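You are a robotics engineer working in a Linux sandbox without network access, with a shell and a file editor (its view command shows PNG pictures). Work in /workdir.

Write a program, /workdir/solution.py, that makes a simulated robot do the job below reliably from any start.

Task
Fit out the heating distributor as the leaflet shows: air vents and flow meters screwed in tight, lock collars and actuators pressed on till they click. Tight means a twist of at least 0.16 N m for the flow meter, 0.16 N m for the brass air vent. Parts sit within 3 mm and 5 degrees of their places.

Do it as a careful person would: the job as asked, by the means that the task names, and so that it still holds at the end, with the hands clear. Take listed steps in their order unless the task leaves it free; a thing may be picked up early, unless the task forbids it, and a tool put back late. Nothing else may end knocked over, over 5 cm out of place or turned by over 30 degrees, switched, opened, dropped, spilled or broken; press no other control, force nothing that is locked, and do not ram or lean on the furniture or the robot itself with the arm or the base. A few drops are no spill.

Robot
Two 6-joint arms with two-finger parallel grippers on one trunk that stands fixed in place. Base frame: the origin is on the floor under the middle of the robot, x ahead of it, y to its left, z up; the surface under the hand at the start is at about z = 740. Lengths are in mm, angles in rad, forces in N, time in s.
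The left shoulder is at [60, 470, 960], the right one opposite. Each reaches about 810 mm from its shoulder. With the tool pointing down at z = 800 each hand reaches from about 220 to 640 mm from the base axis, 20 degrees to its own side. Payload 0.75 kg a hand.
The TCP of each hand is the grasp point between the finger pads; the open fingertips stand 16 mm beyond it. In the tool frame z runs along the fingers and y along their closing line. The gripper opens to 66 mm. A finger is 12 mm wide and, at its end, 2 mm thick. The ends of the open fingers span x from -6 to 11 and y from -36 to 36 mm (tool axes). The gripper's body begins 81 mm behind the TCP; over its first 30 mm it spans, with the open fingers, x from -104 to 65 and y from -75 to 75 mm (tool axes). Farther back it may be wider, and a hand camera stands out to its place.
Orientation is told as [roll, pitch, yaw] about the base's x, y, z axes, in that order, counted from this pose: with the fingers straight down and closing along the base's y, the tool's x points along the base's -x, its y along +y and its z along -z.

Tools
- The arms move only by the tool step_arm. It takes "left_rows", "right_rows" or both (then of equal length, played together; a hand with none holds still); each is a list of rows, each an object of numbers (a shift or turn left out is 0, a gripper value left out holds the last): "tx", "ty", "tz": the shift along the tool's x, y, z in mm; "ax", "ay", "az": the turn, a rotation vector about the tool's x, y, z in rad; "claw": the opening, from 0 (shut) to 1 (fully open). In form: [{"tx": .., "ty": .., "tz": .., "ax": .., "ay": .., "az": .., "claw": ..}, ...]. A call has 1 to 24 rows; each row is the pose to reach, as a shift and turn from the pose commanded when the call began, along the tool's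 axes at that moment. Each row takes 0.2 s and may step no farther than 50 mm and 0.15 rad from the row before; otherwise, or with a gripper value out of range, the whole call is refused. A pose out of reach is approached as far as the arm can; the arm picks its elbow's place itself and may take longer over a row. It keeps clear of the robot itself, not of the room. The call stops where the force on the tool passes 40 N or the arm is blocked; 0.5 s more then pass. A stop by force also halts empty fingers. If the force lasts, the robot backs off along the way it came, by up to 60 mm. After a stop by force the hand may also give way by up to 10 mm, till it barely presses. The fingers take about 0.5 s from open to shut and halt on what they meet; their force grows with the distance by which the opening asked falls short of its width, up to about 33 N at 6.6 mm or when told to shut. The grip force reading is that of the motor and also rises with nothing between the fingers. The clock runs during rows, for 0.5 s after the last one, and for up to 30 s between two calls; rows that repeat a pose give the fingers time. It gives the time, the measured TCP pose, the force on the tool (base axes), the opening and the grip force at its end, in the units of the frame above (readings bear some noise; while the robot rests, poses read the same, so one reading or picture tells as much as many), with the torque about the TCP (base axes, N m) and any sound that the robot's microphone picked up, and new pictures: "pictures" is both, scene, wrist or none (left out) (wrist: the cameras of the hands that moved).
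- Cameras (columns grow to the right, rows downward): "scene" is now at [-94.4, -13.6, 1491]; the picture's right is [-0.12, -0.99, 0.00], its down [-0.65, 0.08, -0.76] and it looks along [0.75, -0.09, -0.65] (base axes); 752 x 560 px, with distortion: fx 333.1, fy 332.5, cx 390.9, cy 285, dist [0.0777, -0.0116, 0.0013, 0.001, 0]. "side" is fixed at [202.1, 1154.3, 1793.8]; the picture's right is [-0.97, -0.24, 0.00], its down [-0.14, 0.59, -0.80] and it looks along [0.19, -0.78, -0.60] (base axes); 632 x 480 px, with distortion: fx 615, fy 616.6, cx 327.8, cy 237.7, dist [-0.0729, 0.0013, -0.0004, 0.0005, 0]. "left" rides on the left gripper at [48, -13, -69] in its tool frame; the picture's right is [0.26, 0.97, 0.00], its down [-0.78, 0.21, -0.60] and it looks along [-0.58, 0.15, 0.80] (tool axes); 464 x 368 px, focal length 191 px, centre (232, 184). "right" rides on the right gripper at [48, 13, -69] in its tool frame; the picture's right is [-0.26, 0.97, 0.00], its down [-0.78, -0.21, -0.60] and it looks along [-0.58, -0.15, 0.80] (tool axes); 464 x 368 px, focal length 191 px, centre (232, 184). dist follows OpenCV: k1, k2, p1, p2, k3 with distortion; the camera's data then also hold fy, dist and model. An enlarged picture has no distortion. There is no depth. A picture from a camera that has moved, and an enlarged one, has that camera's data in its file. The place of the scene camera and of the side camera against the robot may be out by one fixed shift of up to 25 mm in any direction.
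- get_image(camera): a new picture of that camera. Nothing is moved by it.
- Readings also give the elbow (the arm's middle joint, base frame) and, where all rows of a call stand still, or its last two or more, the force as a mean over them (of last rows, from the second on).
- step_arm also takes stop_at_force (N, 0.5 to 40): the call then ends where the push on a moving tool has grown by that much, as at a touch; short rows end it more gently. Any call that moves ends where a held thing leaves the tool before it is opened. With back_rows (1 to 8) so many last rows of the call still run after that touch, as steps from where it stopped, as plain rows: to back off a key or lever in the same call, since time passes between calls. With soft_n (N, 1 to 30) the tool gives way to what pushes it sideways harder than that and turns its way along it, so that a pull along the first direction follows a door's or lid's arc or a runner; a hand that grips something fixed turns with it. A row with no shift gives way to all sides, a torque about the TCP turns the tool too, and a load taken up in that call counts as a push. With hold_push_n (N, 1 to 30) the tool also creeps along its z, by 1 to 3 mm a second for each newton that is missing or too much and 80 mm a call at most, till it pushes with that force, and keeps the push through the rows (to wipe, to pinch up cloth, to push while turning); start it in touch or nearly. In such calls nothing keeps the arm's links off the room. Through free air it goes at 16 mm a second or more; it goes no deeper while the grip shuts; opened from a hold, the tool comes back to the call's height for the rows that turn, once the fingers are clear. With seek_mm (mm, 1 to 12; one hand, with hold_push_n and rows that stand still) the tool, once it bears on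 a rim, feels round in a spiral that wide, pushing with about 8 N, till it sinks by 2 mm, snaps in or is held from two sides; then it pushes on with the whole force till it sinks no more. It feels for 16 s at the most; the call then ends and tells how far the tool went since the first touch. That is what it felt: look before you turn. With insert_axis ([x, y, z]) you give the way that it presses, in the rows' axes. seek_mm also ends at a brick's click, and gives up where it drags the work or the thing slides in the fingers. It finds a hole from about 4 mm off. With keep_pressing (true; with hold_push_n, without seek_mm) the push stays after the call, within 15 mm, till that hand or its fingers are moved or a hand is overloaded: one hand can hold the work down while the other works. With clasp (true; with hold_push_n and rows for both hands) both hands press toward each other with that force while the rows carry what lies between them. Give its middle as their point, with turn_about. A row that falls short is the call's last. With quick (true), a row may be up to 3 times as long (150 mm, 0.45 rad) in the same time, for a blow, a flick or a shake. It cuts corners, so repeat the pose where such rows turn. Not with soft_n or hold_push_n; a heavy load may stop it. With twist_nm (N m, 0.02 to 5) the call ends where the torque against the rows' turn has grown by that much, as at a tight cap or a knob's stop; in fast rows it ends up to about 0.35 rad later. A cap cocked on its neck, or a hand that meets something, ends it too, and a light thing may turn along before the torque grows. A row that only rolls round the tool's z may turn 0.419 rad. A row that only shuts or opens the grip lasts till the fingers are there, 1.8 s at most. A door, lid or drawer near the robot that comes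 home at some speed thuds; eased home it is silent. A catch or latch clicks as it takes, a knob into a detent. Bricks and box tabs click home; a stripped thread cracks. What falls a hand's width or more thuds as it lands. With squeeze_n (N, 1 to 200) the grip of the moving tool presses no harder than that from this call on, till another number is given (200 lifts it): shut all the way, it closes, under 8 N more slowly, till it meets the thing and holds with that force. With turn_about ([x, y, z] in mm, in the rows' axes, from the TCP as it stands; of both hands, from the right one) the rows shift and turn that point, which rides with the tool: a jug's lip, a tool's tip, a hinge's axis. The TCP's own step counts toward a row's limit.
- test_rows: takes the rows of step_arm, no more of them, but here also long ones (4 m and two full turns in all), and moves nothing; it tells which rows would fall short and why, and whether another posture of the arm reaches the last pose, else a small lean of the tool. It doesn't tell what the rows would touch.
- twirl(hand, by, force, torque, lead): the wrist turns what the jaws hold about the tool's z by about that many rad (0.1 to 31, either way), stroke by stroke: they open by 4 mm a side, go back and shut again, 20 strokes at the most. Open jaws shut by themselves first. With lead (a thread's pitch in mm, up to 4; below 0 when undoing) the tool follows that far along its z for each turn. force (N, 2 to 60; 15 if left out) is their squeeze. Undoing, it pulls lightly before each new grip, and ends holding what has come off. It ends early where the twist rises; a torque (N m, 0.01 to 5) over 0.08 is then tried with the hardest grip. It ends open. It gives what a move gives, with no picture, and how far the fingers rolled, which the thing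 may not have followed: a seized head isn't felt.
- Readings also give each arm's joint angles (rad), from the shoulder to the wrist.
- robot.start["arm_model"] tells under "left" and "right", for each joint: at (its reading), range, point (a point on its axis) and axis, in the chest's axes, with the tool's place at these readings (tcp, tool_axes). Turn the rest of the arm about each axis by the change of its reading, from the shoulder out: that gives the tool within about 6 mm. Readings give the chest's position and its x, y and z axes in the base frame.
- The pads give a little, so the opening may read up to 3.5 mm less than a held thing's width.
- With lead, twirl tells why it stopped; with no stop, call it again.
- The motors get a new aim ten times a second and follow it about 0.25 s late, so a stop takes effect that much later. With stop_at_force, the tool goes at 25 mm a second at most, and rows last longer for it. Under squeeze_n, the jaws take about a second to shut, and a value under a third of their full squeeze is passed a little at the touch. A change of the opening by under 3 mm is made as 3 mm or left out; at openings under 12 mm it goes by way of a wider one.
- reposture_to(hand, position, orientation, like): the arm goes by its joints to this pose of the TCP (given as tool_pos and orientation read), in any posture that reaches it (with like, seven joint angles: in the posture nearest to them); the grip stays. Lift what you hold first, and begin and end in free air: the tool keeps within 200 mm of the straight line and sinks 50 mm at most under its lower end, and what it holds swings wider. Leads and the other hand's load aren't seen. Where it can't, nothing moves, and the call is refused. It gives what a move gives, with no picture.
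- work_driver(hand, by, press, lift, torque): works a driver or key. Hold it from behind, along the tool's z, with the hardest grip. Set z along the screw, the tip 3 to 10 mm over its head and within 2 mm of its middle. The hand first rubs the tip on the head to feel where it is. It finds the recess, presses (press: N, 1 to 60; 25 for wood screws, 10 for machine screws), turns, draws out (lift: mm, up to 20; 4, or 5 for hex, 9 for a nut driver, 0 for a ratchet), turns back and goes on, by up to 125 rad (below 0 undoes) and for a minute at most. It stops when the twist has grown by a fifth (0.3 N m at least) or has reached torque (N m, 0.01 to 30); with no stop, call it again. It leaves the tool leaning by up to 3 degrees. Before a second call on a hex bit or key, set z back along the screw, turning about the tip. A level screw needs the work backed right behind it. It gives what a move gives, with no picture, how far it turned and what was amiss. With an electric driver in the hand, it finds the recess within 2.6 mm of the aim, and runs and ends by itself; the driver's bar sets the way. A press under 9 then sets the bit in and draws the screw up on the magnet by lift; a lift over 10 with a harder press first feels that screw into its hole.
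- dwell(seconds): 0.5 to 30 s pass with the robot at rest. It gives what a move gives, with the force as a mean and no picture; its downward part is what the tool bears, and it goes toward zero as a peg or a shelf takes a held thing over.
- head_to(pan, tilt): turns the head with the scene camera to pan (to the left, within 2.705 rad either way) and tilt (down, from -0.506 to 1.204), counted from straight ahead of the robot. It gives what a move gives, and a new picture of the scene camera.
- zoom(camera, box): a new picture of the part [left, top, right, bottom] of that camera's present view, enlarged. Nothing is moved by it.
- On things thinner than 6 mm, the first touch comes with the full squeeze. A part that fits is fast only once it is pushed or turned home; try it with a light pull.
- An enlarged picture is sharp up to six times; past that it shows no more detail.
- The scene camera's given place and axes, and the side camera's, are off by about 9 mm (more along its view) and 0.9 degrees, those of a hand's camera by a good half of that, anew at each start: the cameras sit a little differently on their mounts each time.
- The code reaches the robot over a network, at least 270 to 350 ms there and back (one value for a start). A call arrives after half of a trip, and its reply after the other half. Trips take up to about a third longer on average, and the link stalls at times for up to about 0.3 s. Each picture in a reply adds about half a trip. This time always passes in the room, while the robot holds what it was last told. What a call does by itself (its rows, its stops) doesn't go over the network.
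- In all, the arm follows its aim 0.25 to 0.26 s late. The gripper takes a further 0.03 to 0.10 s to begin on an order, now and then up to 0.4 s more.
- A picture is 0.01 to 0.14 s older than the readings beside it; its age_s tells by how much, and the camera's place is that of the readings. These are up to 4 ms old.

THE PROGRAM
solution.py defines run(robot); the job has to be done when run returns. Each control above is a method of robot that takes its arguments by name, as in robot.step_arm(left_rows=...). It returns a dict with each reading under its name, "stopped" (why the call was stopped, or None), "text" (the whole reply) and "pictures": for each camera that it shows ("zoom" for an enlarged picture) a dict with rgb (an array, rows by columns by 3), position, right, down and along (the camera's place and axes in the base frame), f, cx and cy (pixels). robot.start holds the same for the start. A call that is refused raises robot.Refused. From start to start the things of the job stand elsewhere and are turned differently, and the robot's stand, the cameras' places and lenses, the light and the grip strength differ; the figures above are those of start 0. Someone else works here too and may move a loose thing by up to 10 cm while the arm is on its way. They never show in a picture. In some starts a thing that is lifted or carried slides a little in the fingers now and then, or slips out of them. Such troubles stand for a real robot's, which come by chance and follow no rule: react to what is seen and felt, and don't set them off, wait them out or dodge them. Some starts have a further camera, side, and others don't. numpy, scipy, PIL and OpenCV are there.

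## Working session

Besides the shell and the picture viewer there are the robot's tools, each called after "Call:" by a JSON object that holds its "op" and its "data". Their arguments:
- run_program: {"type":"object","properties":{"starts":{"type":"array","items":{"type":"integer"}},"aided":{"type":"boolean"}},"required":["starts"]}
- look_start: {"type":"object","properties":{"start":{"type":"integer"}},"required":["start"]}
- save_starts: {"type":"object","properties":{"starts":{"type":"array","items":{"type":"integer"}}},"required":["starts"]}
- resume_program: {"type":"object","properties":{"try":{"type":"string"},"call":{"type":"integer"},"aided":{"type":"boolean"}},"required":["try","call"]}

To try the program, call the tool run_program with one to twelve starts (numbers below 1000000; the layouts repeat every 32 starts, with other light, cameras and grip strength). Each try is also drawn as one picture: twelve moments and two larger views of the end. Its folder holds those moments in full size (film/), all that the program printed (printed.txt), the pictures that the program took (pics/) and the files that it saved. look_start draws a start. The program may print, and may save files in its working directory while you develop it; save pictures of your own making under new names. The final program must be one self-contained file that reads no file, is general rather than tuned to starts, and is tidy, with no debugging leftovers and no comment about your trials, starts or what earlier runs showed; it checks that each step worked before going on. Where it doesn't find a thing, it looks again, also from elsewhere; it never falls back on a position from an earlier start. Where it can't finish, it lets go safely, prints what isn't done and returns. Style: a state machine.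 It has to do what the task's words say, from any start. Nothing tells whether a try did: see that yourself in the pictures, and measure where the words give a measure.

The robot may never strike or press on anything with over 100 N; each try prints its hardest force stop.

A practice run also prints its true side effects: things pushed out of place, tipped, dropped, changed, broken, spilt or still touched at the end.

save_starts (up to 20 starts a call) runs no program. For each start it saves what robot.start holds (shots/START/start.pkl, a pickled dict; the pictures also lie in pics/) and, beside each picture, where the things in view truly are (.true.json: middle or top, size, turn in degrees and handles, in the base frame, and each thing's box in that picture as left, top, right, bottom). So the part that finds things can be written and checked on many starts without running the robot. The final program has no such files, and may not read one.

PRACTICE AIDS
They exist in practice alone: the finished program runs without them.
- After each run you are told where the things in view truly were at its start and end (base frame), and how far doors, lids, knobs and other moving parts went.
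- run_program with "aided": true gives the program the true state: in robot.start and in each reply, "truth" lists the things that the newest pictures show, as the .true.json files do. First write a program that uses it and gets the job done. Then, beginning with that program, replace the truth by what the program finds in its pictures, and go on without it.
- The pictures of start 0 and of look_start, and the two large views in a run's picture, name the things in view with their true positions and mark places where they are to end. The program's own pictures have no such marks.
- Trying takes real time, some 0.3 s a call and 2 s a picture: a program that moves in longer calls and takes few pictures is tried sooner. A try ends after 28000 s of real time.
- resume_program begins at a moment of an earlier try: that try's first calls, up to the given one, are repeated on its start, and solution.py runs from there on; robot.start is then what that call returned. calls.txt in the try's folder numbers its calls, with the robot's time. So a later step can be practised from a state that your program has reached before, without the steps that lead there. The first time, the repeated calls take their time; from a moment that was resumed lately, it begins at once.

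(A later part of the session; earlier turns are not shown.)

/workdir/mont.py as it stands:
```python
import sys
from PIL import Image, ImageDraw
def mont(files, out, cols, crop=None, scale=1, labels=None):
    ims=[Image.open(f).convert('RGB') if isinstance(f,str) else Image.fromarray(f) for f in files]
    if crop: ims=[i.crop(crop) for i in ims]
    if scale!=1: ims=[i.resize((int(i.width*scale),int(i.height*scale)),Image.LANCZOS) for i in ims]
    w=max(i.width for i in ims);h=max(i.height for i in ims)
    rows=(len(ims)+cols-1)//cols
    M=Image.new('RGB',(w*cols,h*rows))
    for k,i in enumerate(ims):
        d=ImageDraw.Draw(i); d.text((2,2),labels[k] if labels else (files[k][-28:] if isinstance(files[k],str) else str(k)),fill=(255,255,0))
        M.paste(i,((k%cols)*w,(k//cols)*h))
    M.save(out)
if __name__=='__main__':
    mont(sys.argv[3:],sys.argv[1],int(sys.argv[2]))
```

```bash
cd /workdir/dev && cat p1_solid.py p2_vision.py p3_kin.py
```

```text
# ---------------------------------------------------------------------------
# Solids: every thing is modelled as a list of convex pieces
# ---------------------------------------------------------------------------

# How a material looks: darkness, yellowness, redness.
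LOOKS = {
    "unknown": (0, 0.05, 0), "steel": (0, 0, 0), "white": (-0.1, 0, 0), "glass": (0, 0.05, 0.05),
    "brass": (0, 0.65, 0.15), "wood": (0, 0.45, 0.25), "red": (0.2, 0.55, 1.1), "blue": (0.1, -0.8, -0.35),
    "grey": (0.7, 0, 0), "black": (1.0, 0, 0), "hole": (1.2, 0.4, 0.15),
}


class Solid:
    """The convex hull of some points. Its edges count with `weight` in a fit (0: it only hides things).

    `seams` are the heights of level edges that do not show.
    """

    def __init__(self, points, material, weight=1.0, seams=()):
        hull = ConvexHull(points)
        self.points = hull.points[hull.vertices]
        self.look, self.weight = np.array(LOOKS[material], float), weight
        self.planes = np.unique(hull.equations.round(6), axis=0)
        self.centre = (self.points.min(0) + self.points.max(0)) / 2
        self.radius = norm(self.points - self.centre).max()
        face, corner = np.nonzero(hull.neighbors > np.arange(len(hull.neighbors))[:, None])
        normals = hull.equations[np.c_[face, hull.neighbors[face, corner]], :3]
        ends = hull.points[hull.simplices[face[:, None], (corner[:, None] + [1, 2]) % 3]]
        bend = (normals[:, 0] * normals[:, 1]).sum(1)
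        real = (bend < 0.9999) & ~(np.isin(ends[:, 0, 2], seams) & (ends[:, 0, 2] == ends[:, 1, 2]))
        self.ends, self.normals, self.sharp = ends[real], normals[real], bend[real] < 0.85

    def moved(self, pose):
        other, normals = copy.copy(self), self.planes[:, :3] @ pose[:3, :3].T
        other.points, other.centre, other.ends = (apply(pose, points) for points in (self.points, self.centre, self.ends))
        other.planes, other.normals = np.c_[normals, self.planes[:, 3] - normals @ pose[:3, 3]], self.normals @ pose[:3, :3].T
        return other

    def entry(self, eye, rays):
        """How far each unit ray from the eye runs before it enters the solid (inf where it misses)."""
        distance = np.full(len(rays), np.inf)
        offset = self.centre - eye
        near = np.flatnonzero(offset @ offset - (rays @ offset) ** 2 < self.radius ** 2)
        slope = rays[near] @ self.planes[:, :3].T
        cross = -(self.planes[:, :3] @ eye + self.planes[:, 3]) / np.where(slope == 0, 1e-12, slope)
        enter = np.where(slope < 0, cross, -np.inf).max(1)
        leave = np.where(slope >= 0, cross, np.inf).min(1)
        distance[near] = np.where((enter < leave) & (enter > 0), enter, np.inf)
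        return distance

    def outline(self, eye):
        """The edges that can show from the eye: the contour and the sharp creases."""
        facing = (self.normals * (eye - self.ends[:, :1])).sum(2) > 0
        return self.ends[(facing[:, 0] != facing[:, 1]) | (self.sharp & facing.any(1))]


def turned(profile, at=(0, 0, 0), sides=36, phase=0.0):
    """The points of a body of revolution about z; the profile is a list of (radius, height)."""
    angles = phase + np.arange(sides) * 2 * np.pi / sides
    return np.array([(r * np.cos(a), r * np.sin(a), h) for r, h in profile for a in angles]) + at


def rod(radius, low, high, at=(0, 0, 0), **options):
    return turned([(radius, low), (radius, high)], at, **options)


def box(xs, ys, zs):
    return np.array(list(itertools.product(xs, ys, zs)), float)


def along_y(points, x, z):
    """Lays points that were built along z down along y."""
    return points[:, [0, 2, 1]] + (x, 0, z)


def rounded(half_width, half_height, corner, low, high):
    """A bar along z with rounded long edges."""
    angles = np.arange(7) * np.pi / 12
    return np.array([(sx * (half_width - corner + corner * np.cos(a)), sy * (half_height - corner + corner * np.sin(a)), h)
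                     for sx in (-1, 1) for sy in (-1, 1) for a in angles for h in (low, high)])


def skin(corners, spacing):
    """Points spread over the edges and faces of a convex hull."""
    hull = ConvexHull(corners)
    shares = np.array([(a, b, 40 - a - b) for a in range(41) for b in range(41 - a)]) / 40
    shares = shares[np.argsort((shares > 0).sum(1), kind="stable")]
    points = np.einsum("sc,fcx->sfx", shares, hull.points[hull.simplices]).reshape(-1, 3)
    return points[np.unique((points / spacing).round(), axis=0, return_index=True)[1]]


# ---------------------------------------------------------------------------
# Vision: fitting the edges of a model to a picture
# ---------------------------------------------------------------------------

def sample(image, pixels):
    """The image's colours at pixel positions of any shape."""
    flat = pixels.reshape(-1, 2).astype(np.float32)
    padded = np.resize(flat, (len(flat) // 1000 + 1, 1000, 2))
    values = cv2.remap(image, padded, None, cv2.INTER_LINEAR, borderMode=cv2.BORDER_REPLICATE)
    return values.reshape(-1, 3)[:len(flat)].reshape(*pixels.shape[:-1], 3)


def look_of(rgb):
    """Darkness, yellowness and redness, as in LOOKS."""
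    red, green, blue = np.moveaxis(rgb, -1, 0)
    level = (red + green + blue) / 3 + 12
    return np.stack([-np.log(level / 160), ((red + green) / 2 - blue) / level, (red - green) / level], -1)


class Picture:
    """A picture without distortion, and the camera's pose as the robot gives it."""

    def __init__(self, data):
        self.focal = np.array([data["f"], data.get("fy", data["f"])], float)
        self.centre = np.array([data["cx"], data["cy"]], float) - 0.5
        rgb = np.asarray(data["rgb"])
        if data.get("dist") is not None:
            matrix = np.r_[np.c_[np.diag(self.focal), self.centre], [UP]]
            rgb = cv2.undistort(rgb, matrix, np.array(data["dist"], float))
        self.rgb = rgb.astype(np.float32)
        self.smooth = cv2.GaussianBlur(self.rgb, (0, 0), 0.7)
        self.size = np.array(rgb.shape[1::-1])
        axes = np.array([data["right"], data["down"], data["along"]], float).T
        self.given = frame(data["position"], Rotation.from_matrix(axes).as_matrix())
        self.blurred, self.hidden = {}, np.zeros(rgb.shape[:2], np.uint8)

    def hide(self, bodies):
        """Leaves out of account what these bodies (solids, pose in the camera's frame) cover."""
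        for solids, pose in bodies:
            for points in (apply(pose, solid.points) for solid in solids):
                if points[:, 2].min() > 5:
                    cv2.fillConvexPoly(self.hidden, cv2.convexHull(self.project(points).round().astype(np.int32)), 1)
        self.hidden = cv2.dilate(self.hidden, np.ones((5, 5), np.uint8))

    def looks(self, pixels, blur):
        if blur not in self.blurred:
            self.blurred[blur] = cv2.GaussianBlur(look_of(self.rgb), (0, 0), blur)
        return sample(self.blurred[blur], pixels)

    def project(self, points):
        return points[..., :2] / np.maximum(points[..., 2:], 1.0) * self.focal + self.centre

    def rays(self, pixels):
        flat = (pixels - self.centre) / self.focal
        return unit(np.concatenate([flat, np.ones_like(flat[..., :1])], -1))

    def shows(self, pixels, border=3):
        inside = np.clip(pixels, border, self.size - 1 - border)
        return (inside == pixels).all(-1) & (self.hidden[inside[..., 1].astype(int), inside[..., 0].astype(int)] == 0)


def enlarged(robot, camera, view, point, half_width):
    """A new, enlarged picture of the part of a camera's view that reaches so far (mm) round a point in its frame."""
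    half = view.size * np.clip(half_width * view.focal[0] / point[2] / view.size[0], 1 / 12, 1 / 2)
    middle = np.clip(view.project(point), half, view.size - half)
    return Picture(robot.zoom(camera=camera, box=np.r_[middle - half, middle + half].tolist())["pictures"]["zoom"])


def cast(bodies, rays):
    """Distance to, and look of, what each ray meets first; bodies are (solids, pose in the camera's frame)."""
    distance, look = np.full(len(rays), np.inf), np.tile(LOOKS["unknown"], (len(rays), 1))
    for solids, pose in bodies:
        eye, local = inv(pose)[:3, 3], rays @ pose[:3, :3]
        for solid in solids:
            entry = solid.entry(eye, local)
            nearer = entry < distance
            distance[nearer], look[nearer] = entry[nearer], solid.look
    return distance, look


class Edges:
    """Points on the visible edges of some solids, with the change of look expected across each."""

    def __init__(self, picture, solids, pose, others=(), spacing=5.0, whole=False):
        self.picture = picture
        eye = inv(pose)[:3, 3]
        outlines = [(solid.outline(eye), solid.weight) for solid in solids if solid.weight]
        ends = np.concatenate([outline for outline, _ in outlines])
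        weight = np.concatenate([np.full(len(outline), w) for outline, w in outlines])
        seen = apply(pose, ends)
        length = np.minimum(norm(np.diff(picture.project(seen), axis=1))[:, 0], 1500) * (seen[..., 2].max(1) > 20)
        total = np.cumsum(length)
        marks = np.arange(spacing / 2, total[-1], spacing)
        edge = np.searchsorted(total, marks)
        span = ends[edge, 1] - ends[edge, 0]
        points = ends[edge, 1] - span * ((total[edge] - marks) / length[edge])[:, None]
        seen = apply(pose, points)
        keep = (whole | picture.shows(picture.project(seen))) & (seen[:, 2] > 20)
        self.points, self.tangents, self.weight = points[keep], unit(span[keep]), weight[edge][keep]
        pixels, normals, seen = self.place(pose)
        distance, look = cast([(solids, pose), *others], picture.rays(np.r_[pixels + 0.7 * normals, pixels - 0.7 * normals]))
        distance, look = distance.reshape(2, -1), look.reshape(2, -1, 3)
        slack = 1.0 + 4.0 * norm(seen) / picture.focal[0]
        keep = (distance.min(0) > norm(seen) - 3 * slack) & (distance.max(0) > norm(seen) - slack)
        self.points, self.tangents, self.weight = self.points[keep], self.tangents[keep], self.weight[keep]
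        change = (look[0] - look[1])[keep]
        self.plain = norm(change) < 0.25
        self.change = unit(change)
        self.weight = self.weight * np.where(self.plain, 0.5 * (look[0, keep, 0] < 0.5), 1.0)

    def place(self, pose):
        """Pixels, edge normals in the picture, and points in the camera's frame."""
        seen = apply(pose, self.points)
        pixels = self.picture.project(seen)
        along = unit(self.picture.project(seen + 0.05 * self.tangents @ pose[:3, :3].T) - pixels)
        return pixels, along[:, ::-1] * (-1, 1), seen

    def agreement(self, step):
        """From 0 to 1: how well a step in look (samples by anything by 3) is the expected one."""
        signed = (step * self.change[:, None]).sum(-1)
        return np.clip(np.where(self.plain[:, None], norm(step) * 2.5, signed * 3.0), 0, 1)

    def scores(self, points, normals, blur):
        """The mean agreement for each of many placings (samples by placings by 3) of these edges."""
        pixels, across = self.picture.project(points), 1.2 * blur * normals
        step = self.picture.looks(pixels + across, blur) - self.picture.looks(pixels - across, blur)
        weight = self.weight * np.where(self.plain, 0.3, 1.0)
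        return weight @ (self.agreement(step) * self.picture.shows(pixels, 0)) / max(weight.sum(), 1e-9)

    def probe(self, pose, reach):
        """Finds the picture's edges across each sample: their offsets (px) and how well each agrees."""
        self.pixels, self.normals, _ = self.place(pose)
        steps = np.arange(-reach - 2, reach + 2.1, 0.5)
        line = self.pixels[:, None] + steps[:, None] * self.normals[:, None]
        side = self.normals[:, None, ::-1] * (-1.5, 1.5)
        colours = sum(sample(self.picture.smooth, line + k * side) for k in (-1, 0, 1)) / 3
        slope = norm(colours[:, 2:] - colours[:, :-2])
        before, here, after = slope[:, 2:-4], slope[:, 3:-3], slope[:, 4:-2]
        peak = (here > before) & (here >= after) & (here > 3)
        self.offsets = steps[4:-4] + peak * 0.25 * (after - before) / np.maximum(2 * here - before - after, 1e-6)
        looks = look_of(colours)
        sharpness = here / (here + 0.25 * slope.max(1, keepdims=True) + 3)
        self.quality = peak * sharpness * self.agreement(looks[:, 8:] - looks[:, :-8])

    def residuals(self, pose, spread):
        """For each sample: the offset to its likeliest edge (px), and how much that edge is believed."""
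        moved = ((self.picture.project(apply(pose, self.points)) - self.pixels) * self.normals).sum(1)
        offsets = self.offsets - moved[:, None]
        belief = self.quality * np.exp(-0.5 * (offsets / spread) ** 2)
        best = np.arange(len(belief)), belief.argmax(1)
        return offsets[best], belief[best]

    def jacobian(self, pose, pivot):
        """The samples' motion across their edges (px) for a nudge of the pose about the pivot."""
        seen = apply(pose, self.points)
        pull = self.normals * self.picture.focal / seen[:, 2:]
        pull = np.c_[pull, -(pull * seen[:, :2]).sum(1) / seen[:, 2]]
        return np.c_[pull, np.cross(seen - pivot, pull)]


@dataclass
class Fit:
    pose: np.ndarray          # of the model, in the camera's frame
    score: float              # share of the model's edges that the pictures bear out
    count: int                # edge samples in view
    information: np.ndarray   # what the pictures tell about a nudge about the pivot


def fit(pictures, solids, pose, pivot, prior, others=(), reach=8.0, start=None):
    """Fits a model to pictures taken from one place.

    The pose, and the pivot about which the covariance `prior` of its nudge holds, are in the camera's frame.
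    `reach` is how far (px of the first picture) its edges may lie from where the start puts them.
    """
    stiffness = np.linalg.inv(prior)
    held, current = apply(inv(pose), pivot), pose if start is None else start
    for spreads in (np.geomspace(reach / 2, 1.5, 7), np.geomspace(2.0, 1.0, 4), (1.0, 0.8, 0.8)):
        views = [Edges(picture, solids, current, others) for picture in pictures]
        views = [view for view in views if len(view.points) > 5]
        if not views:
            return Fit(pose, 0.0, 0, np.zeros((6, 6)))
        zooms = [np.sqrt(view.picture.focal[0] / pictures[0].focal[0]) for view in views]
        for view, zoom in zip(views, zooms):
            view.probe(current, np.ceil(2 * spreads[0] * zoom) + 1)
        for spread in spreads:
            centre = apply(current, held)
            information, pull, support = np.zeros((6, 6)), np.zeros(6), 0.0
            for view, zoom in zip(views, zooms):
                offset, belief = view.residuals(current, spread * zoom)
                rows = view.jacobian(current, centre)
                weighted = rows.T * (view.weight * belief / (spread * zoom) ** 2)
                information, pull = information + weighted @ rows, pull + weighted @ offset
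                support += view.weight @ belief
            drift = np.r_[centre - pivot, gap(pose, current)[3:]]
            current = nudge(current, np.linalg.solve(information + stiffness, pull - stiffness @ drift), centre)
    return Fit(current, support / sum(view.weight.sum() for view in views),
               sum(len(view.points) for view in views), information)


def search(pictures, solids, pose, pivot, prior, others=(), tries=1500, keep=4):
    """Like fit, for a pose that may be far off: tries many nudges drawn from the prior first."""
    edges = Edges(pictures[0], solids, pose, others)
    edges = Edges(pictures[0], solids, pose, others, spacing=max(3.0, len(edges.points) / 50))
    if len(edges.points) < 10:
        return Fit(pose, 0.0, 0, np.zeros((6, 6)))
    random = np.random.default_rng(0)
    _, normals, seen = edges.place(pose)
    root, stiffness = np.linalg.cholesky(prior), np.linalg.inv(prior)
    steps = np.zeros((1, 6))
    for scale, blur in ((1.2, 4.0), (0.4, 3.0), (0.15, 2.0)):
        steps = np.r_[steps, np.resize(steps, (tries, 6)) + scale * random.normal(size=(tries, 6)) @ root.T]
        points = np.einsum("kij,nj->nki", Rotation.from_rotvec(steps[:, 3:]).as_matrix(), seen - pivot)
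        points += pivot + steps[:, :3]
        merit = edges.scores(points, normals[:, None], blur) - 0.002 * ((steps @ stiffness) * steps).sum(1)
        order = np.argsort(-merit)[:300]
        pixels, chosen = pictures[0].project(points[:, order]), []
        for k in range(len(order)):
            if len(chosen) < 20 and all(norm(pixels[:, k] - pixels[:, j]).mean() > 1.5 * blur for j in chosen):
                chosen.append(k)
        steps = steps[order[chosen]]
    starts = [pose] + [nudge(pose, step, pivot) for step in steps[:keep]]
    fits = [fit(pictures, solids, pose, pivot, prior, others, start=start) for start in starts]
    return max(fits, key=lambda found: found.score * min(1.0, found.count / max(f.count for f in fits) + 0.2))


def scan(picture, solids, poses, blur):
    """How well the picture bears out each of many poses (in the camera's frame) in which a model looks alike."""
    middle = poses[norm(poses[:, :3, 3] - poses[:, :3, 3].mean(0)).argmin()]
    edges = Edges(picture, solids, middle, spacing=3 * blur, whole=True)
    scores = []
    for some in np.array_split(poses, len(poses) // 3000 + 1):
        points = apply(some, edges.points).swapaxes(0, 1)
        ahead = apply(some, edges.points + 0.05 * edges.tangents).swapaxes(0, 1)
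        along = unit(picture.project(ahead) - picture.project(points))
        scores.append(edges.scores(points, along[..., ::-1] * (-1, 1), blur))
    return np.concatenate(scores)


def spread_of(shift, turn, axes=np.eye(3)):
    """A covariance of nudges from deviations along (mm) and about (degrees) the given axes."""
    both = np.kron(np.eye(2), axes)
    return both @ np.diag(np.r_[np.ones(3) * shift, np.radians(np.ones(3) * turn)] ** 2) @ both.T


# ---------------------------------------------------------------------------
# The arms' kinematics
# ---------------------------------------------------------------------------

SIDE = {"left": 1, "right": -1}
SHOULDER = {hand: np.array([60.0, 470.0 * side, 960.0]) for hand, side in SIDE.items()}
UPPER_ARM, FOREARM, TOOL_LENGTH = 305.85, 300.0, 199.7
DOWN = np.diag([-1.0, 1.0, -1.0])


def aim(heading, tilt):
    """Tool axes with the fingers leaning `tilt` from straight down toward `heading`, closing level."""
    return about(UP, heading) @ about(-SIDEWAYS, tilt) @ DOWN


def forward(hand, joints):
    """The tool's pose, and a point on and the direction of each joint's axis.

    The joints are: turn of the base, dip of the upper arm, bend of the elbow, forearm roll, wrist bend, tool roll.
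    """
    pose, points, axes = frame(SHOULDER[hand]), [], []
    for k, (axis, link) in enumerate(zip((2, 1, 1, 0, 1, 0), (0, UPPER_ARM, FOREARM, 0, 0, TOOL_LENGTH))):
        points.append(pose[..., :3, 3])
        axes.append(pose[..., :3, axis])
        pose = pose @ frame(axes=about(np.eye(3)[axis], joints[..., k])) @ frame((link, 0, 0))
    return pose @ frame(axes=about(SIDEWAYS, np.pi / 2)), points, axes


def jacobian(hand, joints):
    """The tool's nudge for a unit turn of each joint, as columns."""
    pose, points, axes = forward(hand, joints)
    return np.c_[np.cross(axes, pose[:3, 3] - points), axes].T


def inverse(hand, pose, least_bend=0.0):
    """The joints (elbow up, wrist bent down) for a pose; the arm is stretched toward one out of reach."""
    wrist = pose[..., :3, 3] - TOOL_LENGTH * pose[..., :3, 2] - SHOULDER[hand]
    bend = np.arccos(np.clip((norm(wrist) ** 2 - UPPER_ARM ** 2 - FOREARM ** 2) / (2 * UPPER_ARM * FOREARM), -1, 1))
    bend = np.maximum(bend, least_bend)
    dip = (-np.arctan2(wrist[..., 2], norm(wrist[..., :2]))
           - np.arctan2(FOREARM * np.sin(bend), UPPER_ARM + FOREARM * np.cos(bend)))
    rest = about(SIDEWAYS, -dip - bend) @ about(UP, -bearing(wrist)) @ pose[..., :3, :3] @ about(SIDEWAYS, -np.pi / 2)
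    return np.stack([bearing(wrist), dip, bend, np.arctan2(rest[..., 1, 0], -rest[..., 2, 0]),
                     np.arccos(np.clip(rest[..., 0, 0], -1, 1)), np.arctan2(rest[..., 0, 1], rest[..., 0, 2])], -1)
```

```bash
cd /workdir/dev && cat lib3.py dev.sh tr.sh t1.py t2.py exp1.py sh.py; ls /workdir/runs | tail -30
```

```text
# ======== development harness ========
import pickle, time, sys, traceback
np.set_printoptions(precision=1, suppress=True, linewidth=200)
LOG=[]; TAG=['']; OUT=[]; JOB=[None]
def out(*a): OUT.append(f"[{len(LOG)-1}] "+' '.join(str(x) for x in a))
class Spy:
    def __init__(s,robot):
        s._r=robot; s.start=robot.start; s.Refused=robot.Refused; s._rec('start',robot.start,{})
    def _rec(s,name,r,k):
        rec={a:b for a,b in r.items() if a not in('pictures','text','arm_model')}
        rec['pictures']={c:dict(p,rgb=cv2.imencode('.jpg',p['rgb'],[1,92])[1]) for c,p in r.get('pictures',{}).items()}
        rec.update(name=name,args=k,tag=TAG[0])
        a=JOB[0] and JOB[0].arm
        if a is not None and name!='step_arm': rec['cam']=a.camera(); rec['hold']=a.hold if a.held else None; rec['mount']=a.mount(); rec['width']=a.width
        LOG.append(rec)
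        if r.get('stopped') or r.get('heard'): out('   >>',(r.get('stopped') or '')[:110],r.get('heard') or '')
    def __getattr__(s,name):
        def f(**k):
            r=getattr(s._r,name)(**k); s._rec(name,r,k); return r
        return f
def toworld():
    w=JOB[0].world; flip=abs(bearing(w.distributor[:3,0]))>1.5
    return w.distributor@inv(frame((550,10,740),about(UP,np.pi)) if flip else frame((550,-10,740)))
def tru(kind,near):
    key=kind.name.split()[-1]; T=toworld()
    for r in LOG[::-1][:3]:
        c=[t for t in r.get('truth') or [] if key in t['name']]
        c=[(apply(T,[*t['centre'][:2],t['foot_top_z'][0]]),t) for t in c]
        c=[x for x in c if norm((x[0]-near)[:2])<25]
        if c: return f"TRUE d{c[0][0]-near} tilt {c[0][1]['tilt']} yaw {c[0][1]['yaw']}"
    return ''
def wrap(cls,name,after):
    f=getattr(cls,name)
    def g(self,*a,**k):
        r=f(self,*a,**k); after(self,r,*a,**k); return r
    setattr(cls,name,g)
LAST=[None]; LASTS=[]
def keep(fn):
    def g(*a,**k):
        r=fn(*a,**k); LAST[0]=r; fn.__name__=='search' and LASTS.append(r); return r
    return g
fit=keep(fit); search=keep(search)
def ds(s): return '%s t%.2f h%.0f±%.0f m%.1f'%(s.arm.hand[0],np.arctan2(s.hold[0,2],-s.hold[2,2]),np.degrees(s.heading),np.degrees(s.sweep),s.merit) if s else 'NONE'
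def lastF(a):
    r=[r for r in LOG[::-1][:8] if r['name']=='step_arm'][0]; return f"F{np.array(r[a.hand+'_ft_force'])} Tz {r[a.hand+'_torque'][2]}"
wrap(Arm,'find',lambda a,r,w,p,*x,**k: out('  find %.2f n%d'%(LAST[0].score,LAST[0].count),None if r is None else r[:3,3]-p.foot,tru(p.kind,p.foot)))
def _hold(a,r,d):
    P=a.part_pose(); h=inv(a.hold); LOG[-1]['est']=(a.held.kind.name,a.hand,P,a.camera(),toworld(),a.hold)
    out('  hold %.2f'%max(f.score for f in LASTS[-2:]),'w',a.width,'tip',apply(a.hold,TIP),'tilt',np.degrees(P[:2,2]),tru(a.held.kind,P[:3,3]))
wrap(Arm,'check_hold',_hold)
_learn=Arm.learn
def learn(a,p,solids,*x):
    T=a.tool(); r=_learn(a,p,solids,*x)
    if len(solids)>10: out('  bearings',r,'%.2f n%d'%(LAST[0].score,LAST[0].count),(a.tool()-T)[:3,3])
    return r
Arm.learn=learn
wrap(Job,'lower',lambda j,r,p,at,d: out('  lower',r,j.arm.part_pose()[:3,3]-p.rest,'to',d,lastF(j.arm)))
wrap(Arm,'bear',lambda a,r,path,*x,**k: len(path)==19 and x and out('  circle',a.part_pose()[:3,3]-JOB[0].move.place.rest,lastF(a)))
wrap(Arm,'settle',lambda a,r,g: out('  settled',gap(g,a.tool())[:3]))
wrap(Job,'stroke',lambda j,r,poses,push,guarded: out('  stroke %.0f'%np.degrees(r[0]),r[1],0.2 if guarded else 0.3,'w',j.arm.width,lastF(j.arm),gap(poses[-1],j.arm.tool())[:3]))
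wrap(Job,'height_over_home',lambda j,r,s: out('  height %.1f'%r,tru(s.kind,s.home)))
wrap(Job,'choose',lambda j,r: r is State.PICK and out('  move',j.move.part.kind.name,j.move.part.foot,ds(j.move.stance),'->',j.move.place.rest,'' if j.move.place.axes[2,2]>.9 else 'LYING','%.1f'%j.move.merit))
wrap(Job,'fastening',lambda j,r: out('  fasten',ds(j.stance)))
wrap(Job,'survey',lambda j,r: out('  loose',' '.join(p.kind.name.split()[-1][:3]+'*'*(not p.upright)+str(p.foot[:2].round().astype(int)) for p in j.world.loose),'block',j.world.block is not None))
wrap(Job,'start',lambda j,r: out('  dist',j.world.distributor[:2,3],'leaflet',None if j.world.leaflet is None else j.world.leaflet[:2,3]))
wrap(Arm,'claw',lambda a,r,o: TAG[0]=='pick' and o==0 and out('  closed',a.width,lastF(a)))
_follow=Arm.follow
def follow(a,path,*x,**k):
    r=_follow(a,path,*x,**k)
    if TAG[0]=='press' and len(path)==2 and isinstance(path,list): out('  push',lastF(a),a.tool()[:3,3]-JOB[0].seat.home)
    return r
Arm.follow=follow
_spot=spot_anyhow
def spot_anyhow(pic,cam,w,kind,c,rad):
    s,p=_spot(pic,cam,w,kind,c,rad); LOG[-1]['anyhow']=(kind.name,c,rad,cam,snapshot(JOB[0]),pic.hidden.copy())
    out('  anyhow',kind.name,c[:2].round(),rad,'%.2f'%s,*(('at',p.middle.round(),'tilt %.0f'%np.degrees(np.arccos(min(1,p.pose[2,2]))),'az %.0f'%np.degrees(bearing(p.pose[:3,2])),tru2(p)) if p else ()))
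    return s,p
def tru2(p):
    key=p.kind.name.split()[-1]; T=toworld()
    c=[(apply(T,t['centre'])-p.middle,t['tilt']) for t in LOG[-1].get('truth') or [] if key in t['name']]
    return 'TRUE d%s tilt %s'%min(c,key=lambda x:norm(x[0])) if c else ''
def staged(name):
    f=getattr(Job,name)
    def g(self):
        TAG[0]=name; t=[r['time'] for r in LOG if 'time' in r][-1]
        out(name.upper(),'t=%.0f'%t,'cpu=%.0f'%time.process_time())
        if name in('choose','put','screw','press','pick'):
            r=self.robot; hr=self.head.robot; self.robot=self.head.robot=None
            for a in self.arms: a.robot=None
            views=[self.head.view]+[a.view for a in self.arms]
            for v in views: v.rgb=v.smooth=None
            try: LOG[-1].setdefault('jobs',{})[name]=snapshot(self)
            finally:
                self.robot=self.head.robot=r
                for a in self.arms: a.robot=r
        try: return f(self)
        except Setback as e: out('  SETBACK',e); raise
    setattr(Job,name,g)
def snapshot(j):
    w=j.world; P=lambda p: p and (p.kind.name,p.pose.copy(),p.sunk)
    return dict(dist=w.distributor,leaflet=w.leaflet,block=w.block,loose=[P(p) for p in w.loose],seats=[(P(s.part),s.done) for s in w.seats],camera=j.head.camera,
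        arms=[{k:(v.copy() if hasattr(v,'copy') else v) for k,v in vars(a).items() if k not in('robot','view','held')} for a in j.arms])
for st in State:
    if st is not State.END: staged(st.name.lower())
def run(robot):
    JOB[0]=Job(Spy(robot))
    try: JOB[0].run()
    except Exception: out(traceback.format_exc()); raise
    finally:
        pickle.dump(LOG,open('log.pkl','wb')); open('trace.txt','w').write('\n'.join(OUT)+'\n')

_print=print
def print(*a): _print(' '.join(map(str,a))[:75])
#!/bin/bash
cd /workdir/dev; cat p[0-9]_*.py lib3.py "$@" > ../solution.py
#!/bin/bash
# tr.sh run from to [grep -v pattern]
awk -v a=$2 -v b=$3 '{k=substr($1,2)+0; if(k<a||k>b) next} /stroke/{n++; if(n>1 && $4=="False" && $5=="0.2") next} !/stroke/{n=0} /torque grew|CHOOSE|SURVEY/{next} {print}' /workdir/runs/$1/trace.txt | grep -Ev "${4:-zzzz}" | sed 's/  */ /g; s/; the commanded.*//; s/ yaw.*//' | cut -c1-150
from dv import *
import time
class FakeArm(Arm):
    def __init__(s,hand): s.hand=hand; s.errors=np.zeros(18); s.held=None
KEY={'vent':VENT,'meter':METER,'collar':COLLAR,'actuator':ACTUATOR}
def world_of(n):
    L=load(f'/workdir/runs/{13+n//10:03d}_start{n}'); tr=[r['truth'] for r in L if r['tag']=='wide'][0]
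    w=World(frame((550,-10,740)) if n not in (2,11) else frame((550,10,740),about(UP,np.pi)))
    R=pickle.load(open(f'/tmp/s5_{n}.pkl','rb')); w.leaflet=level(R['leaflet']) if n!=11 else frame((275.6,-90.7,740),about(UP,np.radians(179)))
    for t in tr:
        for k,kind in KEY.items():
            if k in t['name']: w.loose.append(Part(kind,frame((*t['centre'][:2],t['foot_top_z'][0])),kind in(VENT,METER)))
    v=np.mean([p.foot for p in w.loose if p.kind is VENT],0); m=np.mean([p.foot for p in w.loose if p.kind is METER],0)
    w.block=level(frame((v+m)/2,about(UP,bearing(v-m))))
    return w
def ds(s): return '%s t%.1f h%.0f±%.0f m%.1f'%(s.arm.hand[0],np.arccos(-s.hold[2,2]),np.degrees(s.heading),np.degrees(s.sweep),s.merit) if s else 'NONE'
if __name__=='__main__':
  arms=[FakeArm(h) for h in SIDE]
  for n in map(int,sys.argv[1:]):
    w=world_of(n); print('start',n)
    for seat in w.seats:
        t0=time.time(); out=[]
        for hop in range(3):
            m=next_move(w,arms,seat)
            if not m: out.append('NO MOVE'); break
            w.loose.remove(m.part)
            put=best_of(put_stances(w,m.stance.arm,m.place,m.stance.hold[None],m.place is seat))
            out.append(f'{m.part.foot[:2].round()} {ds(m.stance)} -> {m.place.rest[:2].round()} {ds(put)}')
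            m.part.pose=m.place.site()
            if m.place is seat: seat.part=m.part; out.append('F '+ds(fastening_stance(w,arms,seat))); m.part.pose=frame(seat.home); seat.done=True; break
            w.loose.append(m.part)
        print(' ',seat.kind.name[:5],' | '.join(out),'%.0fs'%(time.time()-t0))
from t1 import *
arms=[FakeArm(h) for h in SIDE]
n=int(sys.argv[1]); k=int(sys.argv[2]); grip=float(sys.argv[3]); spare=float(sys.argv[4])
w=world_of(n)
for s in w.seats[:k]: s.part=Part(s.kind,frame(s.home))
seat=w.seats[k]; ob=w.obstacles(seat.home)
for arm in arms:
    hs=np.arange(-90,30,5) if arm.hand=='left' else np.arange(0,95,5)
    print(arm.hand,'   ',' '.join('%4d'%h for h in hs))
    for t,hold in zip(TILTS,holds_at(grip)):
        poses=frame(seat.home)@frame(axes=about(UP,np.radians(hs)))@hold
        j=arm.joints_for(poses); e=ease(j); room=ob.clearance(*arm.balls(j,seat.kind.width+spare),9)
        if np.isfinite(e).any(): print('   %.1f  '%t,' '.join(('%3.0f'%r+('*' if x<-2 else ' ')) if np.isfinite(x) else '    ' for r,x in zip(room,e)))

# ---- drop experiment
RNG=[None]; DONE=[0]; KNOWN=[]
def truth_parts(w):
    T=toworld(); res=[]
    tr=[r for r in LOG if r.get('truth')][-1]['truth']
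    return tr
def x_choose(self):
    if RNG[0] is None:
        RNG[0]=np.random.default_rng(int(abs(self.world.distributor[0,3])*1000)); KNOWN.extend(self.world.loose)
    rng=RNG[0]; w=self.world
    w.loose=list(KNOWN)
    order=[VENT,METER,ACTUATOR,COLLAR,METER,VENT,ACTUATOR,COLLAR]
    if DONE[0]>=len(order): return State.END
    kind=order[DONE[0]]; DONE[0]+=1
    self.seat=[s for s in w.seats if s.kind is kind][0]
    opts=[Move(p,st,self.seat,st.merit+rng.uniform(0,1)) for p in w.loose if p.kind is kind for a in self.arms for st in pick_stances(w,a,p)]
    self.move=best_of(opts)
    if not self.move: return State.CHOOSE
    self.arm=self.move.stance.arm; KNOWN.remove(self.move.part)
    return State.PICK
def x_put(self):
    arm,rng=self.arm,RNG[0]; T=arm.tool(); k=arm.held.kind; foot=self.move.part.foot.copy()
    ang=rng.uniform(0.1,0.4)*rng.choice([-1,1]) if not k.straddle else rng.uniform(0.7,1.0)+0.25*(k is COLLAR)
    goal=nudge(raised(T,-rng.uniform(22,35)),np.r_[rng.normal(0,5,2),0,T[:3,1]*ang],apply(T,TIP))
    arm.slide(goal); arm.held=None; arm.claw(66); arm.rise(70)
    out('DROP',k.name,foot,ang)
    h=bearing(foot-SHOULDER[arm.hand])
    arm.travel(self.world,frame((*foot[:2],900),aim(h,0.0)))
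    self.robot.get_image(camera=arm.hand); LOG[-1]['drop']=(k.name,foot,arm.hand,toworld())
    arm.close_up(foot,160); LOG[-1]['drop']=(k.name,foot,arm.hand,toworld())
    arm.park(self.world)
    self.head.zoom(foot,200); LOG[-1]['drop']=(k.name,foot,'scene',toworld()); LOG[-1]['cam']=self.head.camera; LOG[-1]['snap']=snapshot2(self)
    for side in (1,-1): self.head.zoom((550,side*275,770),340)
    out([(t['name'][-6:],t['centre'],t['tilt'],t['yaw']) for t in LOG[-3]['truth'] if t['tilt']>3])
    return State.CHOOSE
def snapshot2(j):
    w=j.world; P=lambda p: p and (p.kind.name,p.pose.copy(),p.sunk)
    return dict(dist=w.distributor,leaflet=w.leaflet,block=w.block,loose=[P(p) for p in w.loose])
Job.choose=x_choose; Job.put=x_put
Job.recover=lambda self:(self.let_go(66,60),State.CHOOSE)[1]
import sys
from lg import *
run=sys.argv[1]; cols=int(sys.argv[2]); scale=float(sys.argv[3])
L=load(run); ims=[];labs=[]
if len(sys.argv)==4:
    for i,r in enumerate(L):
        if r['pictures']: print(i,r['name'],r['tag'],r['args'].get('camera',''),end=' | ')
    sys.exit()
for k in sys.argv[4:]:
    r=L[int(k)]
    for c,p in r['pictures'].items():
        im=p['rgb']; cam=r['args'].get('camera',c)
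        if cam in('left','right'): im=im[::-1,::-1].copy()
        im=cv2.resize(im,(int(464*scale),int(464*scale*im.shape[0]/im.shape[1])),interpolation=cv2.INTER_AREA)
        ims.append(im); labs.append(f"{k} {r['tag']}")
mont(ims,'/workdir/m.png',cols,labels=labs)
014_start12
014_start13
014_start14
014_start15
014_start16
014_start17
014_start18
014_start19
015_start0
016_start0
017_start1
017_start3
017_start4
017_start5
018_start1
018_start3
018_start4
018_start5
019_start10
019_start12
019_start6
019_start7
019_start8
019_start9
020_start1
020_start10
020_start3
020_start7
021_start11
021_start2
```

```bash
cd /workdir/dev && grep -n "SETBACK\|>> .*force\|move \|fasten" ../runs/021_start11/trace.txt | cut -c1-190; echo; grep -n "SETBACK\|>> .*force\|move \|fasten" ../runs/021_start2/trace.txt | cut -c1-190
```

```text
25:[93]   move air vent [ 532.1 -210.5  751. ] r t0.80 h-20±0 m7.8 -> [604.7  21.2 811. ]  7.6
44:[125]   move air vent [604.7  21.2 811. ] l t0.70 h-40±0 m8.6 -> [503.7 142.1 816. ]  7.6
61:[154]   fasten l t0.50 h-40±50 m8.6
90:[246]   move air vent [ 538.7 -280.3  751. ] r t0.80 h80±0 m7.8 -> [604.7  21.2 811. ]  7.3
109:[277]   move air vent [604.7  21.2 811. ] l t0.70 h-40±0 m8.6 -> [603.7 142.9 816. ]  7.2
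126:[306]   fasten l t0.50 h-30±35 m8.1
161:[428]   move flow meter [ 608.6 -298.9  751. ] r t0.80 h70±0 m6.9 -> [604.7  21.2 817.5]  4.4
174:[451]    >> stopped in row 12 (right hand): the force on the tool passed its limit at 40 N (the readings are from after th 
175:[451]   SETBACK the right arm was stopped: stopped in row 12 (right hand): the force on the tool passed its limit at 40 N (the readings are from after the stop); the commanded pose is no
190:[472]   move flow meter [604.7  21.2 817.5] l t0.70 h-40±0 m8.6 -> [604.2  76.2 817.5]  3.9
207:[502]   fasten l t0.70 h-5±10 m2.8
290:[864]   move flow meter [ 597.7 -179.5  751. ] r t0.90 h105±0 m6.1 -> [604.7  21.2 817.5]  5.2
294:[871]   SETBACK the flow meter is not where it was seen
302:[883]   move flow meter [ 600.2 -178.5  750.1] r t0.90 h105±0 m5.2 -> [604.7  21.2 817.5]  5.1
306:[890]   SETBACK the flow meter is not where it was seen
314:[902]   move flow meter [ 598.7 -179.   753. ] r t0.90 h105±0 m7.1 -> [604.7  21.2 817.5]  5.4
318:[909]   SETBACK the flow meter is not where it was seen
326:[921]   move flow meter [ 599.5 -179.2  752.8] r t0.90 h105±0 m7.5 -> [604.7  21.2 817.5]  5.4
330:[928]   SETBACK the flow meter is not where it was seen
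338:[940]   move flow meter [ 604.4 -240.3  750.1] r t0.90 h105±0 m5.2 -> [604.7  21.2 817.5]  5.1
355:[968]   fasten r t0.90 h55±20 m5.0
374:[1037]    >> stopped in row 8 (right hand): the force on the tool passed its limit at 40 N (the readings are from after the 
377:[1047]    >> stopped in row 7 (right hand): the force on the tool passed its limit at 40 N (the readings are from after the 
408:[1170]   move flow meter [ 600.5 -178.4  749.9] r t0.60 h60±0 m7.3 -> [605.1 -33.8 817.5]  6.6
425:[1198]   fasten r t0.70 h40±25 m7.0
468:[1360]   move lock collar [726.9 399.4 740. ] l t0.90 h-55±0 m7.7 -> [604.7  21.2 822. ]  7.6
488:[1395]   move lock collar [604.7  21.2 822. ] r t1.00 h75±0 m7.6 -> [605.1 -33.8 822. ]  7.6
493:[1408]    >> stopped in row 3 (right hand): the force on the tool passed its limit at 40 N (the readings are from after the 
494:[1408]   SETBACK the right arm was stopped: stopped in row 3 (right hand): the force on the tool passed its limit at 40 N (the readings are from after the stop); the commanded pose is no
496:[1410]    >> stopped in row 4 (right hand): the force on the tool passed its limit at 40 N (the readings are from after the 
497:[1410]   SETBACK the right arm was stopped: stopped in row 4 (right hand): the force on the tool passed its limit at 40 N (the readings are from after the stop); the commanded pose is no
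499:[1412]    >> stopped in row 4 (right hand): the force on the tool passed its limit at 42 N (the readings are from after the 
500:[1412]   SETBACK the right arm was stopped: stopped in row 4 (right hand): the force on the tool passed its limit at 42 N (the readings are from after the stop); the commanded pose is no
502:[1414]    >> stopped in row 4 (right hand): the force on the tool passed its limit at 42 N (the readings are from after the 
503:[1414]   SETBACK the right arm was stopped: stopped in row 4 (right hand): the force on the tool passed its limit at 42 N (the readings are from after the stop); the commanded pose is no
505:[1416]    >> stopped in row 4 (right hand): the force on the tool passed its limit at 40 N (the readings are from after the 
506:[1416]   SETBACK the right arm was stopped: stopped in row 4 (right hand): the force on the tool passed its limit at 40 N (the readings are from after the stop); the commanded pose is no
508:[1419]    >> stopped in row 4 (right hand): the force on the tool passed its limit at 40 N (the readings are from after the 
509:[1419]   SETBACK the right arm was stopped: stopped in row 4 (right hand): the force on the tool passed its limit at 40 N (the readings are from after the stop); the commanded pose is no
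511:[1422]    >> stopped in row 3 (right hand): the force on the tool passed its limit at 40 N (the readings are from after the 
512:[1422]   SETBACK the right arm was stopped: stopped in row 3 (right hand): the force on the tool passed its limit at 40 N (the readings are from after the stop); the commanded pose is no
566:[1657]   move lock collar [679.1 335.5 740. ] l t0.90 h-75±0 m7.7 -> [604.7  21.2 822. ]  7.6
580:[1683]    >> stopped in row 4 (left hand): the force on the tool passed its limit at 40 N (the readings are from after the  
581:[1683]   SETBACK the left arm was stopped: stopped in row 4 (left hand): the force on the tool passed its limit at 40 N (the readings are from after the stop); the commanded pose is now 
591:[1696]    >> stopped in row 4 (left hand): the force on the tool passed its limit at 40 N (the readings are from after the  
592:[1696]   SETBACK the left arm was stopped: stopped in row 4 (left hand): the force on the tool passed its limit at 40 N (the readings are from after the stop); the commanded pose is now 
608:[1718]   move lock collar [604.2  76.2 822. ] l t0.80 h5±0 m4.9 -> [604.7  21.2 822. ]  5.1
625:[1747]   fasten l t0.80 h-25±0 m8.2
632:[1757]   SETBACK the left hand has met something
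637:[1766]   fasten l t0.80 h-25±0 m8.2
644:[1775]   SETBACK the left hand has met something
649:[1784]   fasten l t0.70 h-25±0 m8.3
656:[1794]   SETBACK the left hand has met something
661:[1802]   fasten l t0.70 h-25±0 m8.3
668:[1811]   SETBACK the left hand has met something
673:[1820]   fasten l t0.70 h-25±0 m8.4
680:[1830]   SETBACK the left hand has met something
685:[1838]   fasten l t0.70 h-25±0 m8.4
692:[1847]   SETBACK the left hand has met something
697:[1856]   fasten l t0.70 h-25±0 m8.4
704:[1866]   SETBACK the left hand has met something
709:[1875]   fasten l t0.70 h-25±0 m8.5
716:[1886]   SETBACK the left hand has met something
721:[1894]   move lock collar [694.2 263.2 740. ] l t0.60 h-20±0 m8.8 -> [604.2  76.2 822. ]  8.7
738:[1923]   fasten l t0.50 h-30±0 m8.9
751:[1940]   move actuator [554.  265.1 740. ] l t0.50 h-50±0 m8.7 -> [505.1 -34.6 811.5]  8.5
767:[1970]   fasten r t0.50 h45±0 m9.0
781:[1990]   move actuator [408.8 223.  740. ] l t0.50 h5±0 m8.5 -> [504.7  20.4 811.5]  8.6
797:[2020]   fasten r t0.50 h50±0 m9.0
811:[2040]   move actuator [453.2 339.3 740. ] l t0.50 h-60±0 m8.5 -> [504.2  75.4 811.5]  8.5
827:[2066]   fasten l t0.50 h-45±0 m9.0

19:[61]   move air vent [ 473.7 -253.5  751. ] r t0.80 h-30±0 m7.8 -> [571.8 -11.8 811. ]  7.5
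38:[93]   move air vent [571.8 -11.8 811. ] l t0.70 h-40±0 m8.6 -> [472.4 110.5 816. ]  7.5
55:[123]   fasten l t0.50 h-40±50 m8.6
84:[215]   move air vent [ 463.8 -322.8  751. ] r t1.10 h-80±0 m7.1 -> [572.   43.2 811. ]  7.4
103:[249]   move air vent [572.   43.2 811. ] l t0.50 h-40±0 m9.0 -> [572.4 109.9 816. ]  8.7
120:[278]   fasten l t0.50 h-35±50 m8.7
149:[370]   move flow meter [ 544.5 -238.4  751. ] r t0.70 h-10±0 m7.6 -> [571.8 -11.8 817.5]  4.8
168:[403]   move flow meter [571.8 -11.8 817.5] l t0.70 h-40±0 m8.6 -> [572.   43.2 817.5]  4.3
185:[432]   fasten l t0.70 h-5±10 m3.3
263:[774]   move flow meter [ 535.9 -297.7  751. ] r t0.80 h-35±0 m6.8 -> [571.8 -11.8 817.5]  6.5
280:[801]   fasten r t0.80 h40±20 m6.4
321:[980]    >> stopped in row 4 (right hand): the force on the tool passed its limit at 40 N (the readings are from after the 
332:[1003]   move flow meter [ 528.6 -356.4  751. ] r t0.70 h-25±0 m7.6 -> [571.5 -66.8 817.5]  7.6
349:[1030]   fasten r t0.70 h40±35 m7.6
368:[1104]    >> stopped in row 11 (right hand): the force on the tool passed its limit at 40 N (the readings are from after th 
383:[1147]   move lock collar [695.6 172.7 740. ] l t0.90 h-50±0 m7.8 -> [571.8 -11.8 822. ]  7.6
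403:[1183]   move lock collar [571.8 -11.8 822. ] r t1.00 h75±0 m7.6 -> [571.5 -66.8 822. ]  7.6
408:[1195]    >> stopped in row 2 (right hand): the force on the tool passed its limit at 40 N (the readings are from after the 
409:[1195]   SETBACK the right arm was stopped: stopped in row 2 (right hand): the force on the tool passed its limit at 40 N (the readings are from after the stop); the commanded pose is no
422:[1213]   fasten r t0.60 h40±0 m8.8
435:[1231]   move lock collar [619.  351.5 740. ] l t0.90 h-90±0 m7.6 -> [571.8 -11.8 822. ]  7.7
452:[1262]   fasten l t0.70 h-25±0 m8.4
466:[1280]   move lock collar [550.  298.6 740. ] l t0.50 h-55±0 m8.6 -> [572.   43.2 822. ]  8.6
483:[1310]   fasten l t0.50 h-30±0 m8.9
496:[1327]   move actuator [521.  232.4 740. ] l t0.50 h-60±0 m8.6 -> [471.5 -66.2 811.5]  8.7
513:[1360]   fasten r t0.50 h45±0 m9.0
527:[1379]   move actuator [449.3 291.7 740. ] l t0.50 h-70±0 m8.5 -> [471.8 -11.2 811.5]  8.6
543:[1408]   fasten r t0.50 h45±0 m9.0
557:[1427]   move actuator [530.  142.7 737. ] l t1.00 h-80±0 m2.7 -> [472.   43.8 811.5]  2.7
561:[1435]   SETBACK the left hand has met something
566:[1442]   move actuator [530.4 144.1 739. ] l t0.90 h-80±0 m3.3 -> [472.   43.8 811.5]  3.4
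582:[1468]   fasten l t0.50 h-45±0 m9.0
```

```bash
cd /workdir/dev && ls ../runs/021_start11 ../runs/021_start11/film; ls /workdir; cat dv.py lg.py
```

```text
../runs/021_start11:
calls.txt
film
film.png
log.pkl
pics
printed.txt
solution.py
trace.txt

../runs/021_start11/film:
00_0s.png
01_93s.png
02_181s.png
03_396s.png
04_769s.png
05_1057s.png
06_1445s.png
07_1795s.png
08_2453s.png
09_3354s.png
10_3724s.png
11_4132s.png
dev
geo.py
m.png
m1.png
m2.png
m3.png
m9.png
mont.py
pics
runs
shots
solution.py
st1.py
start0
from lg import *
for f in ('p0_base','p1_solid','p2_vision','p3_kin','p4_model','p5_world','p6_survey','p7_arm','p8_plan'): exec(open(f'/workdir/dev/{f}.py').read())
np.set_printoptions(precision=2,suppress=True,linewidth=200)
def draw(pic,solids,pose,others=(),S=2,col=(0,255,0),base=None,flip=False,spacing=2.5):
    im=cv2.resize(pic.rgb,None,fx=S,fy=S,interpolation=cv2.INTER_CUBIC).clip(0,255).astype('u1') if base is None else base
    e=Edges(pic,solids,pose,others,spacing=spacing)
    for p,pl in zip(e.place(pose)[0],e.plain):
        q=(p+0.5)*S-0.5
        cv2.circle(im,(int(q[0]*16),int(q[1]*16)),10,(255,0,255) if pl else col,-1,cv2.LINE_AA,4)
    return im[::-1,::-1].copy() if flip else im
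def filepic(f):
    import json
    from PIL import Image
    d=json.load(open(f+'.json')); d['rgb']=np.array(Image.open(f+'.png').convert('RGB')); return Picture(d)
def P(r): return Picture(list(r['pictures'].values())[0])
import pickle, cv2, numpy as np, glob, sys
sys.path.insert(0,'/workdir')
from mont import mont
def load(run):
    d=run if '/' in str(run) else glob.glob(f'/workdir/runs/{int(run):03d}_*')[0]
    L=pickle.load(open(d+'/log.pkl','rb'))
    for r in L:
        for p in r.get('pictures',{}).values(): p['rgb']=cv2.imdecode(p['rgb'],1)
    return L
def pics(L,tag): return [p for r in L if r['tag']==tag for p in r['pictures'].values()]
```

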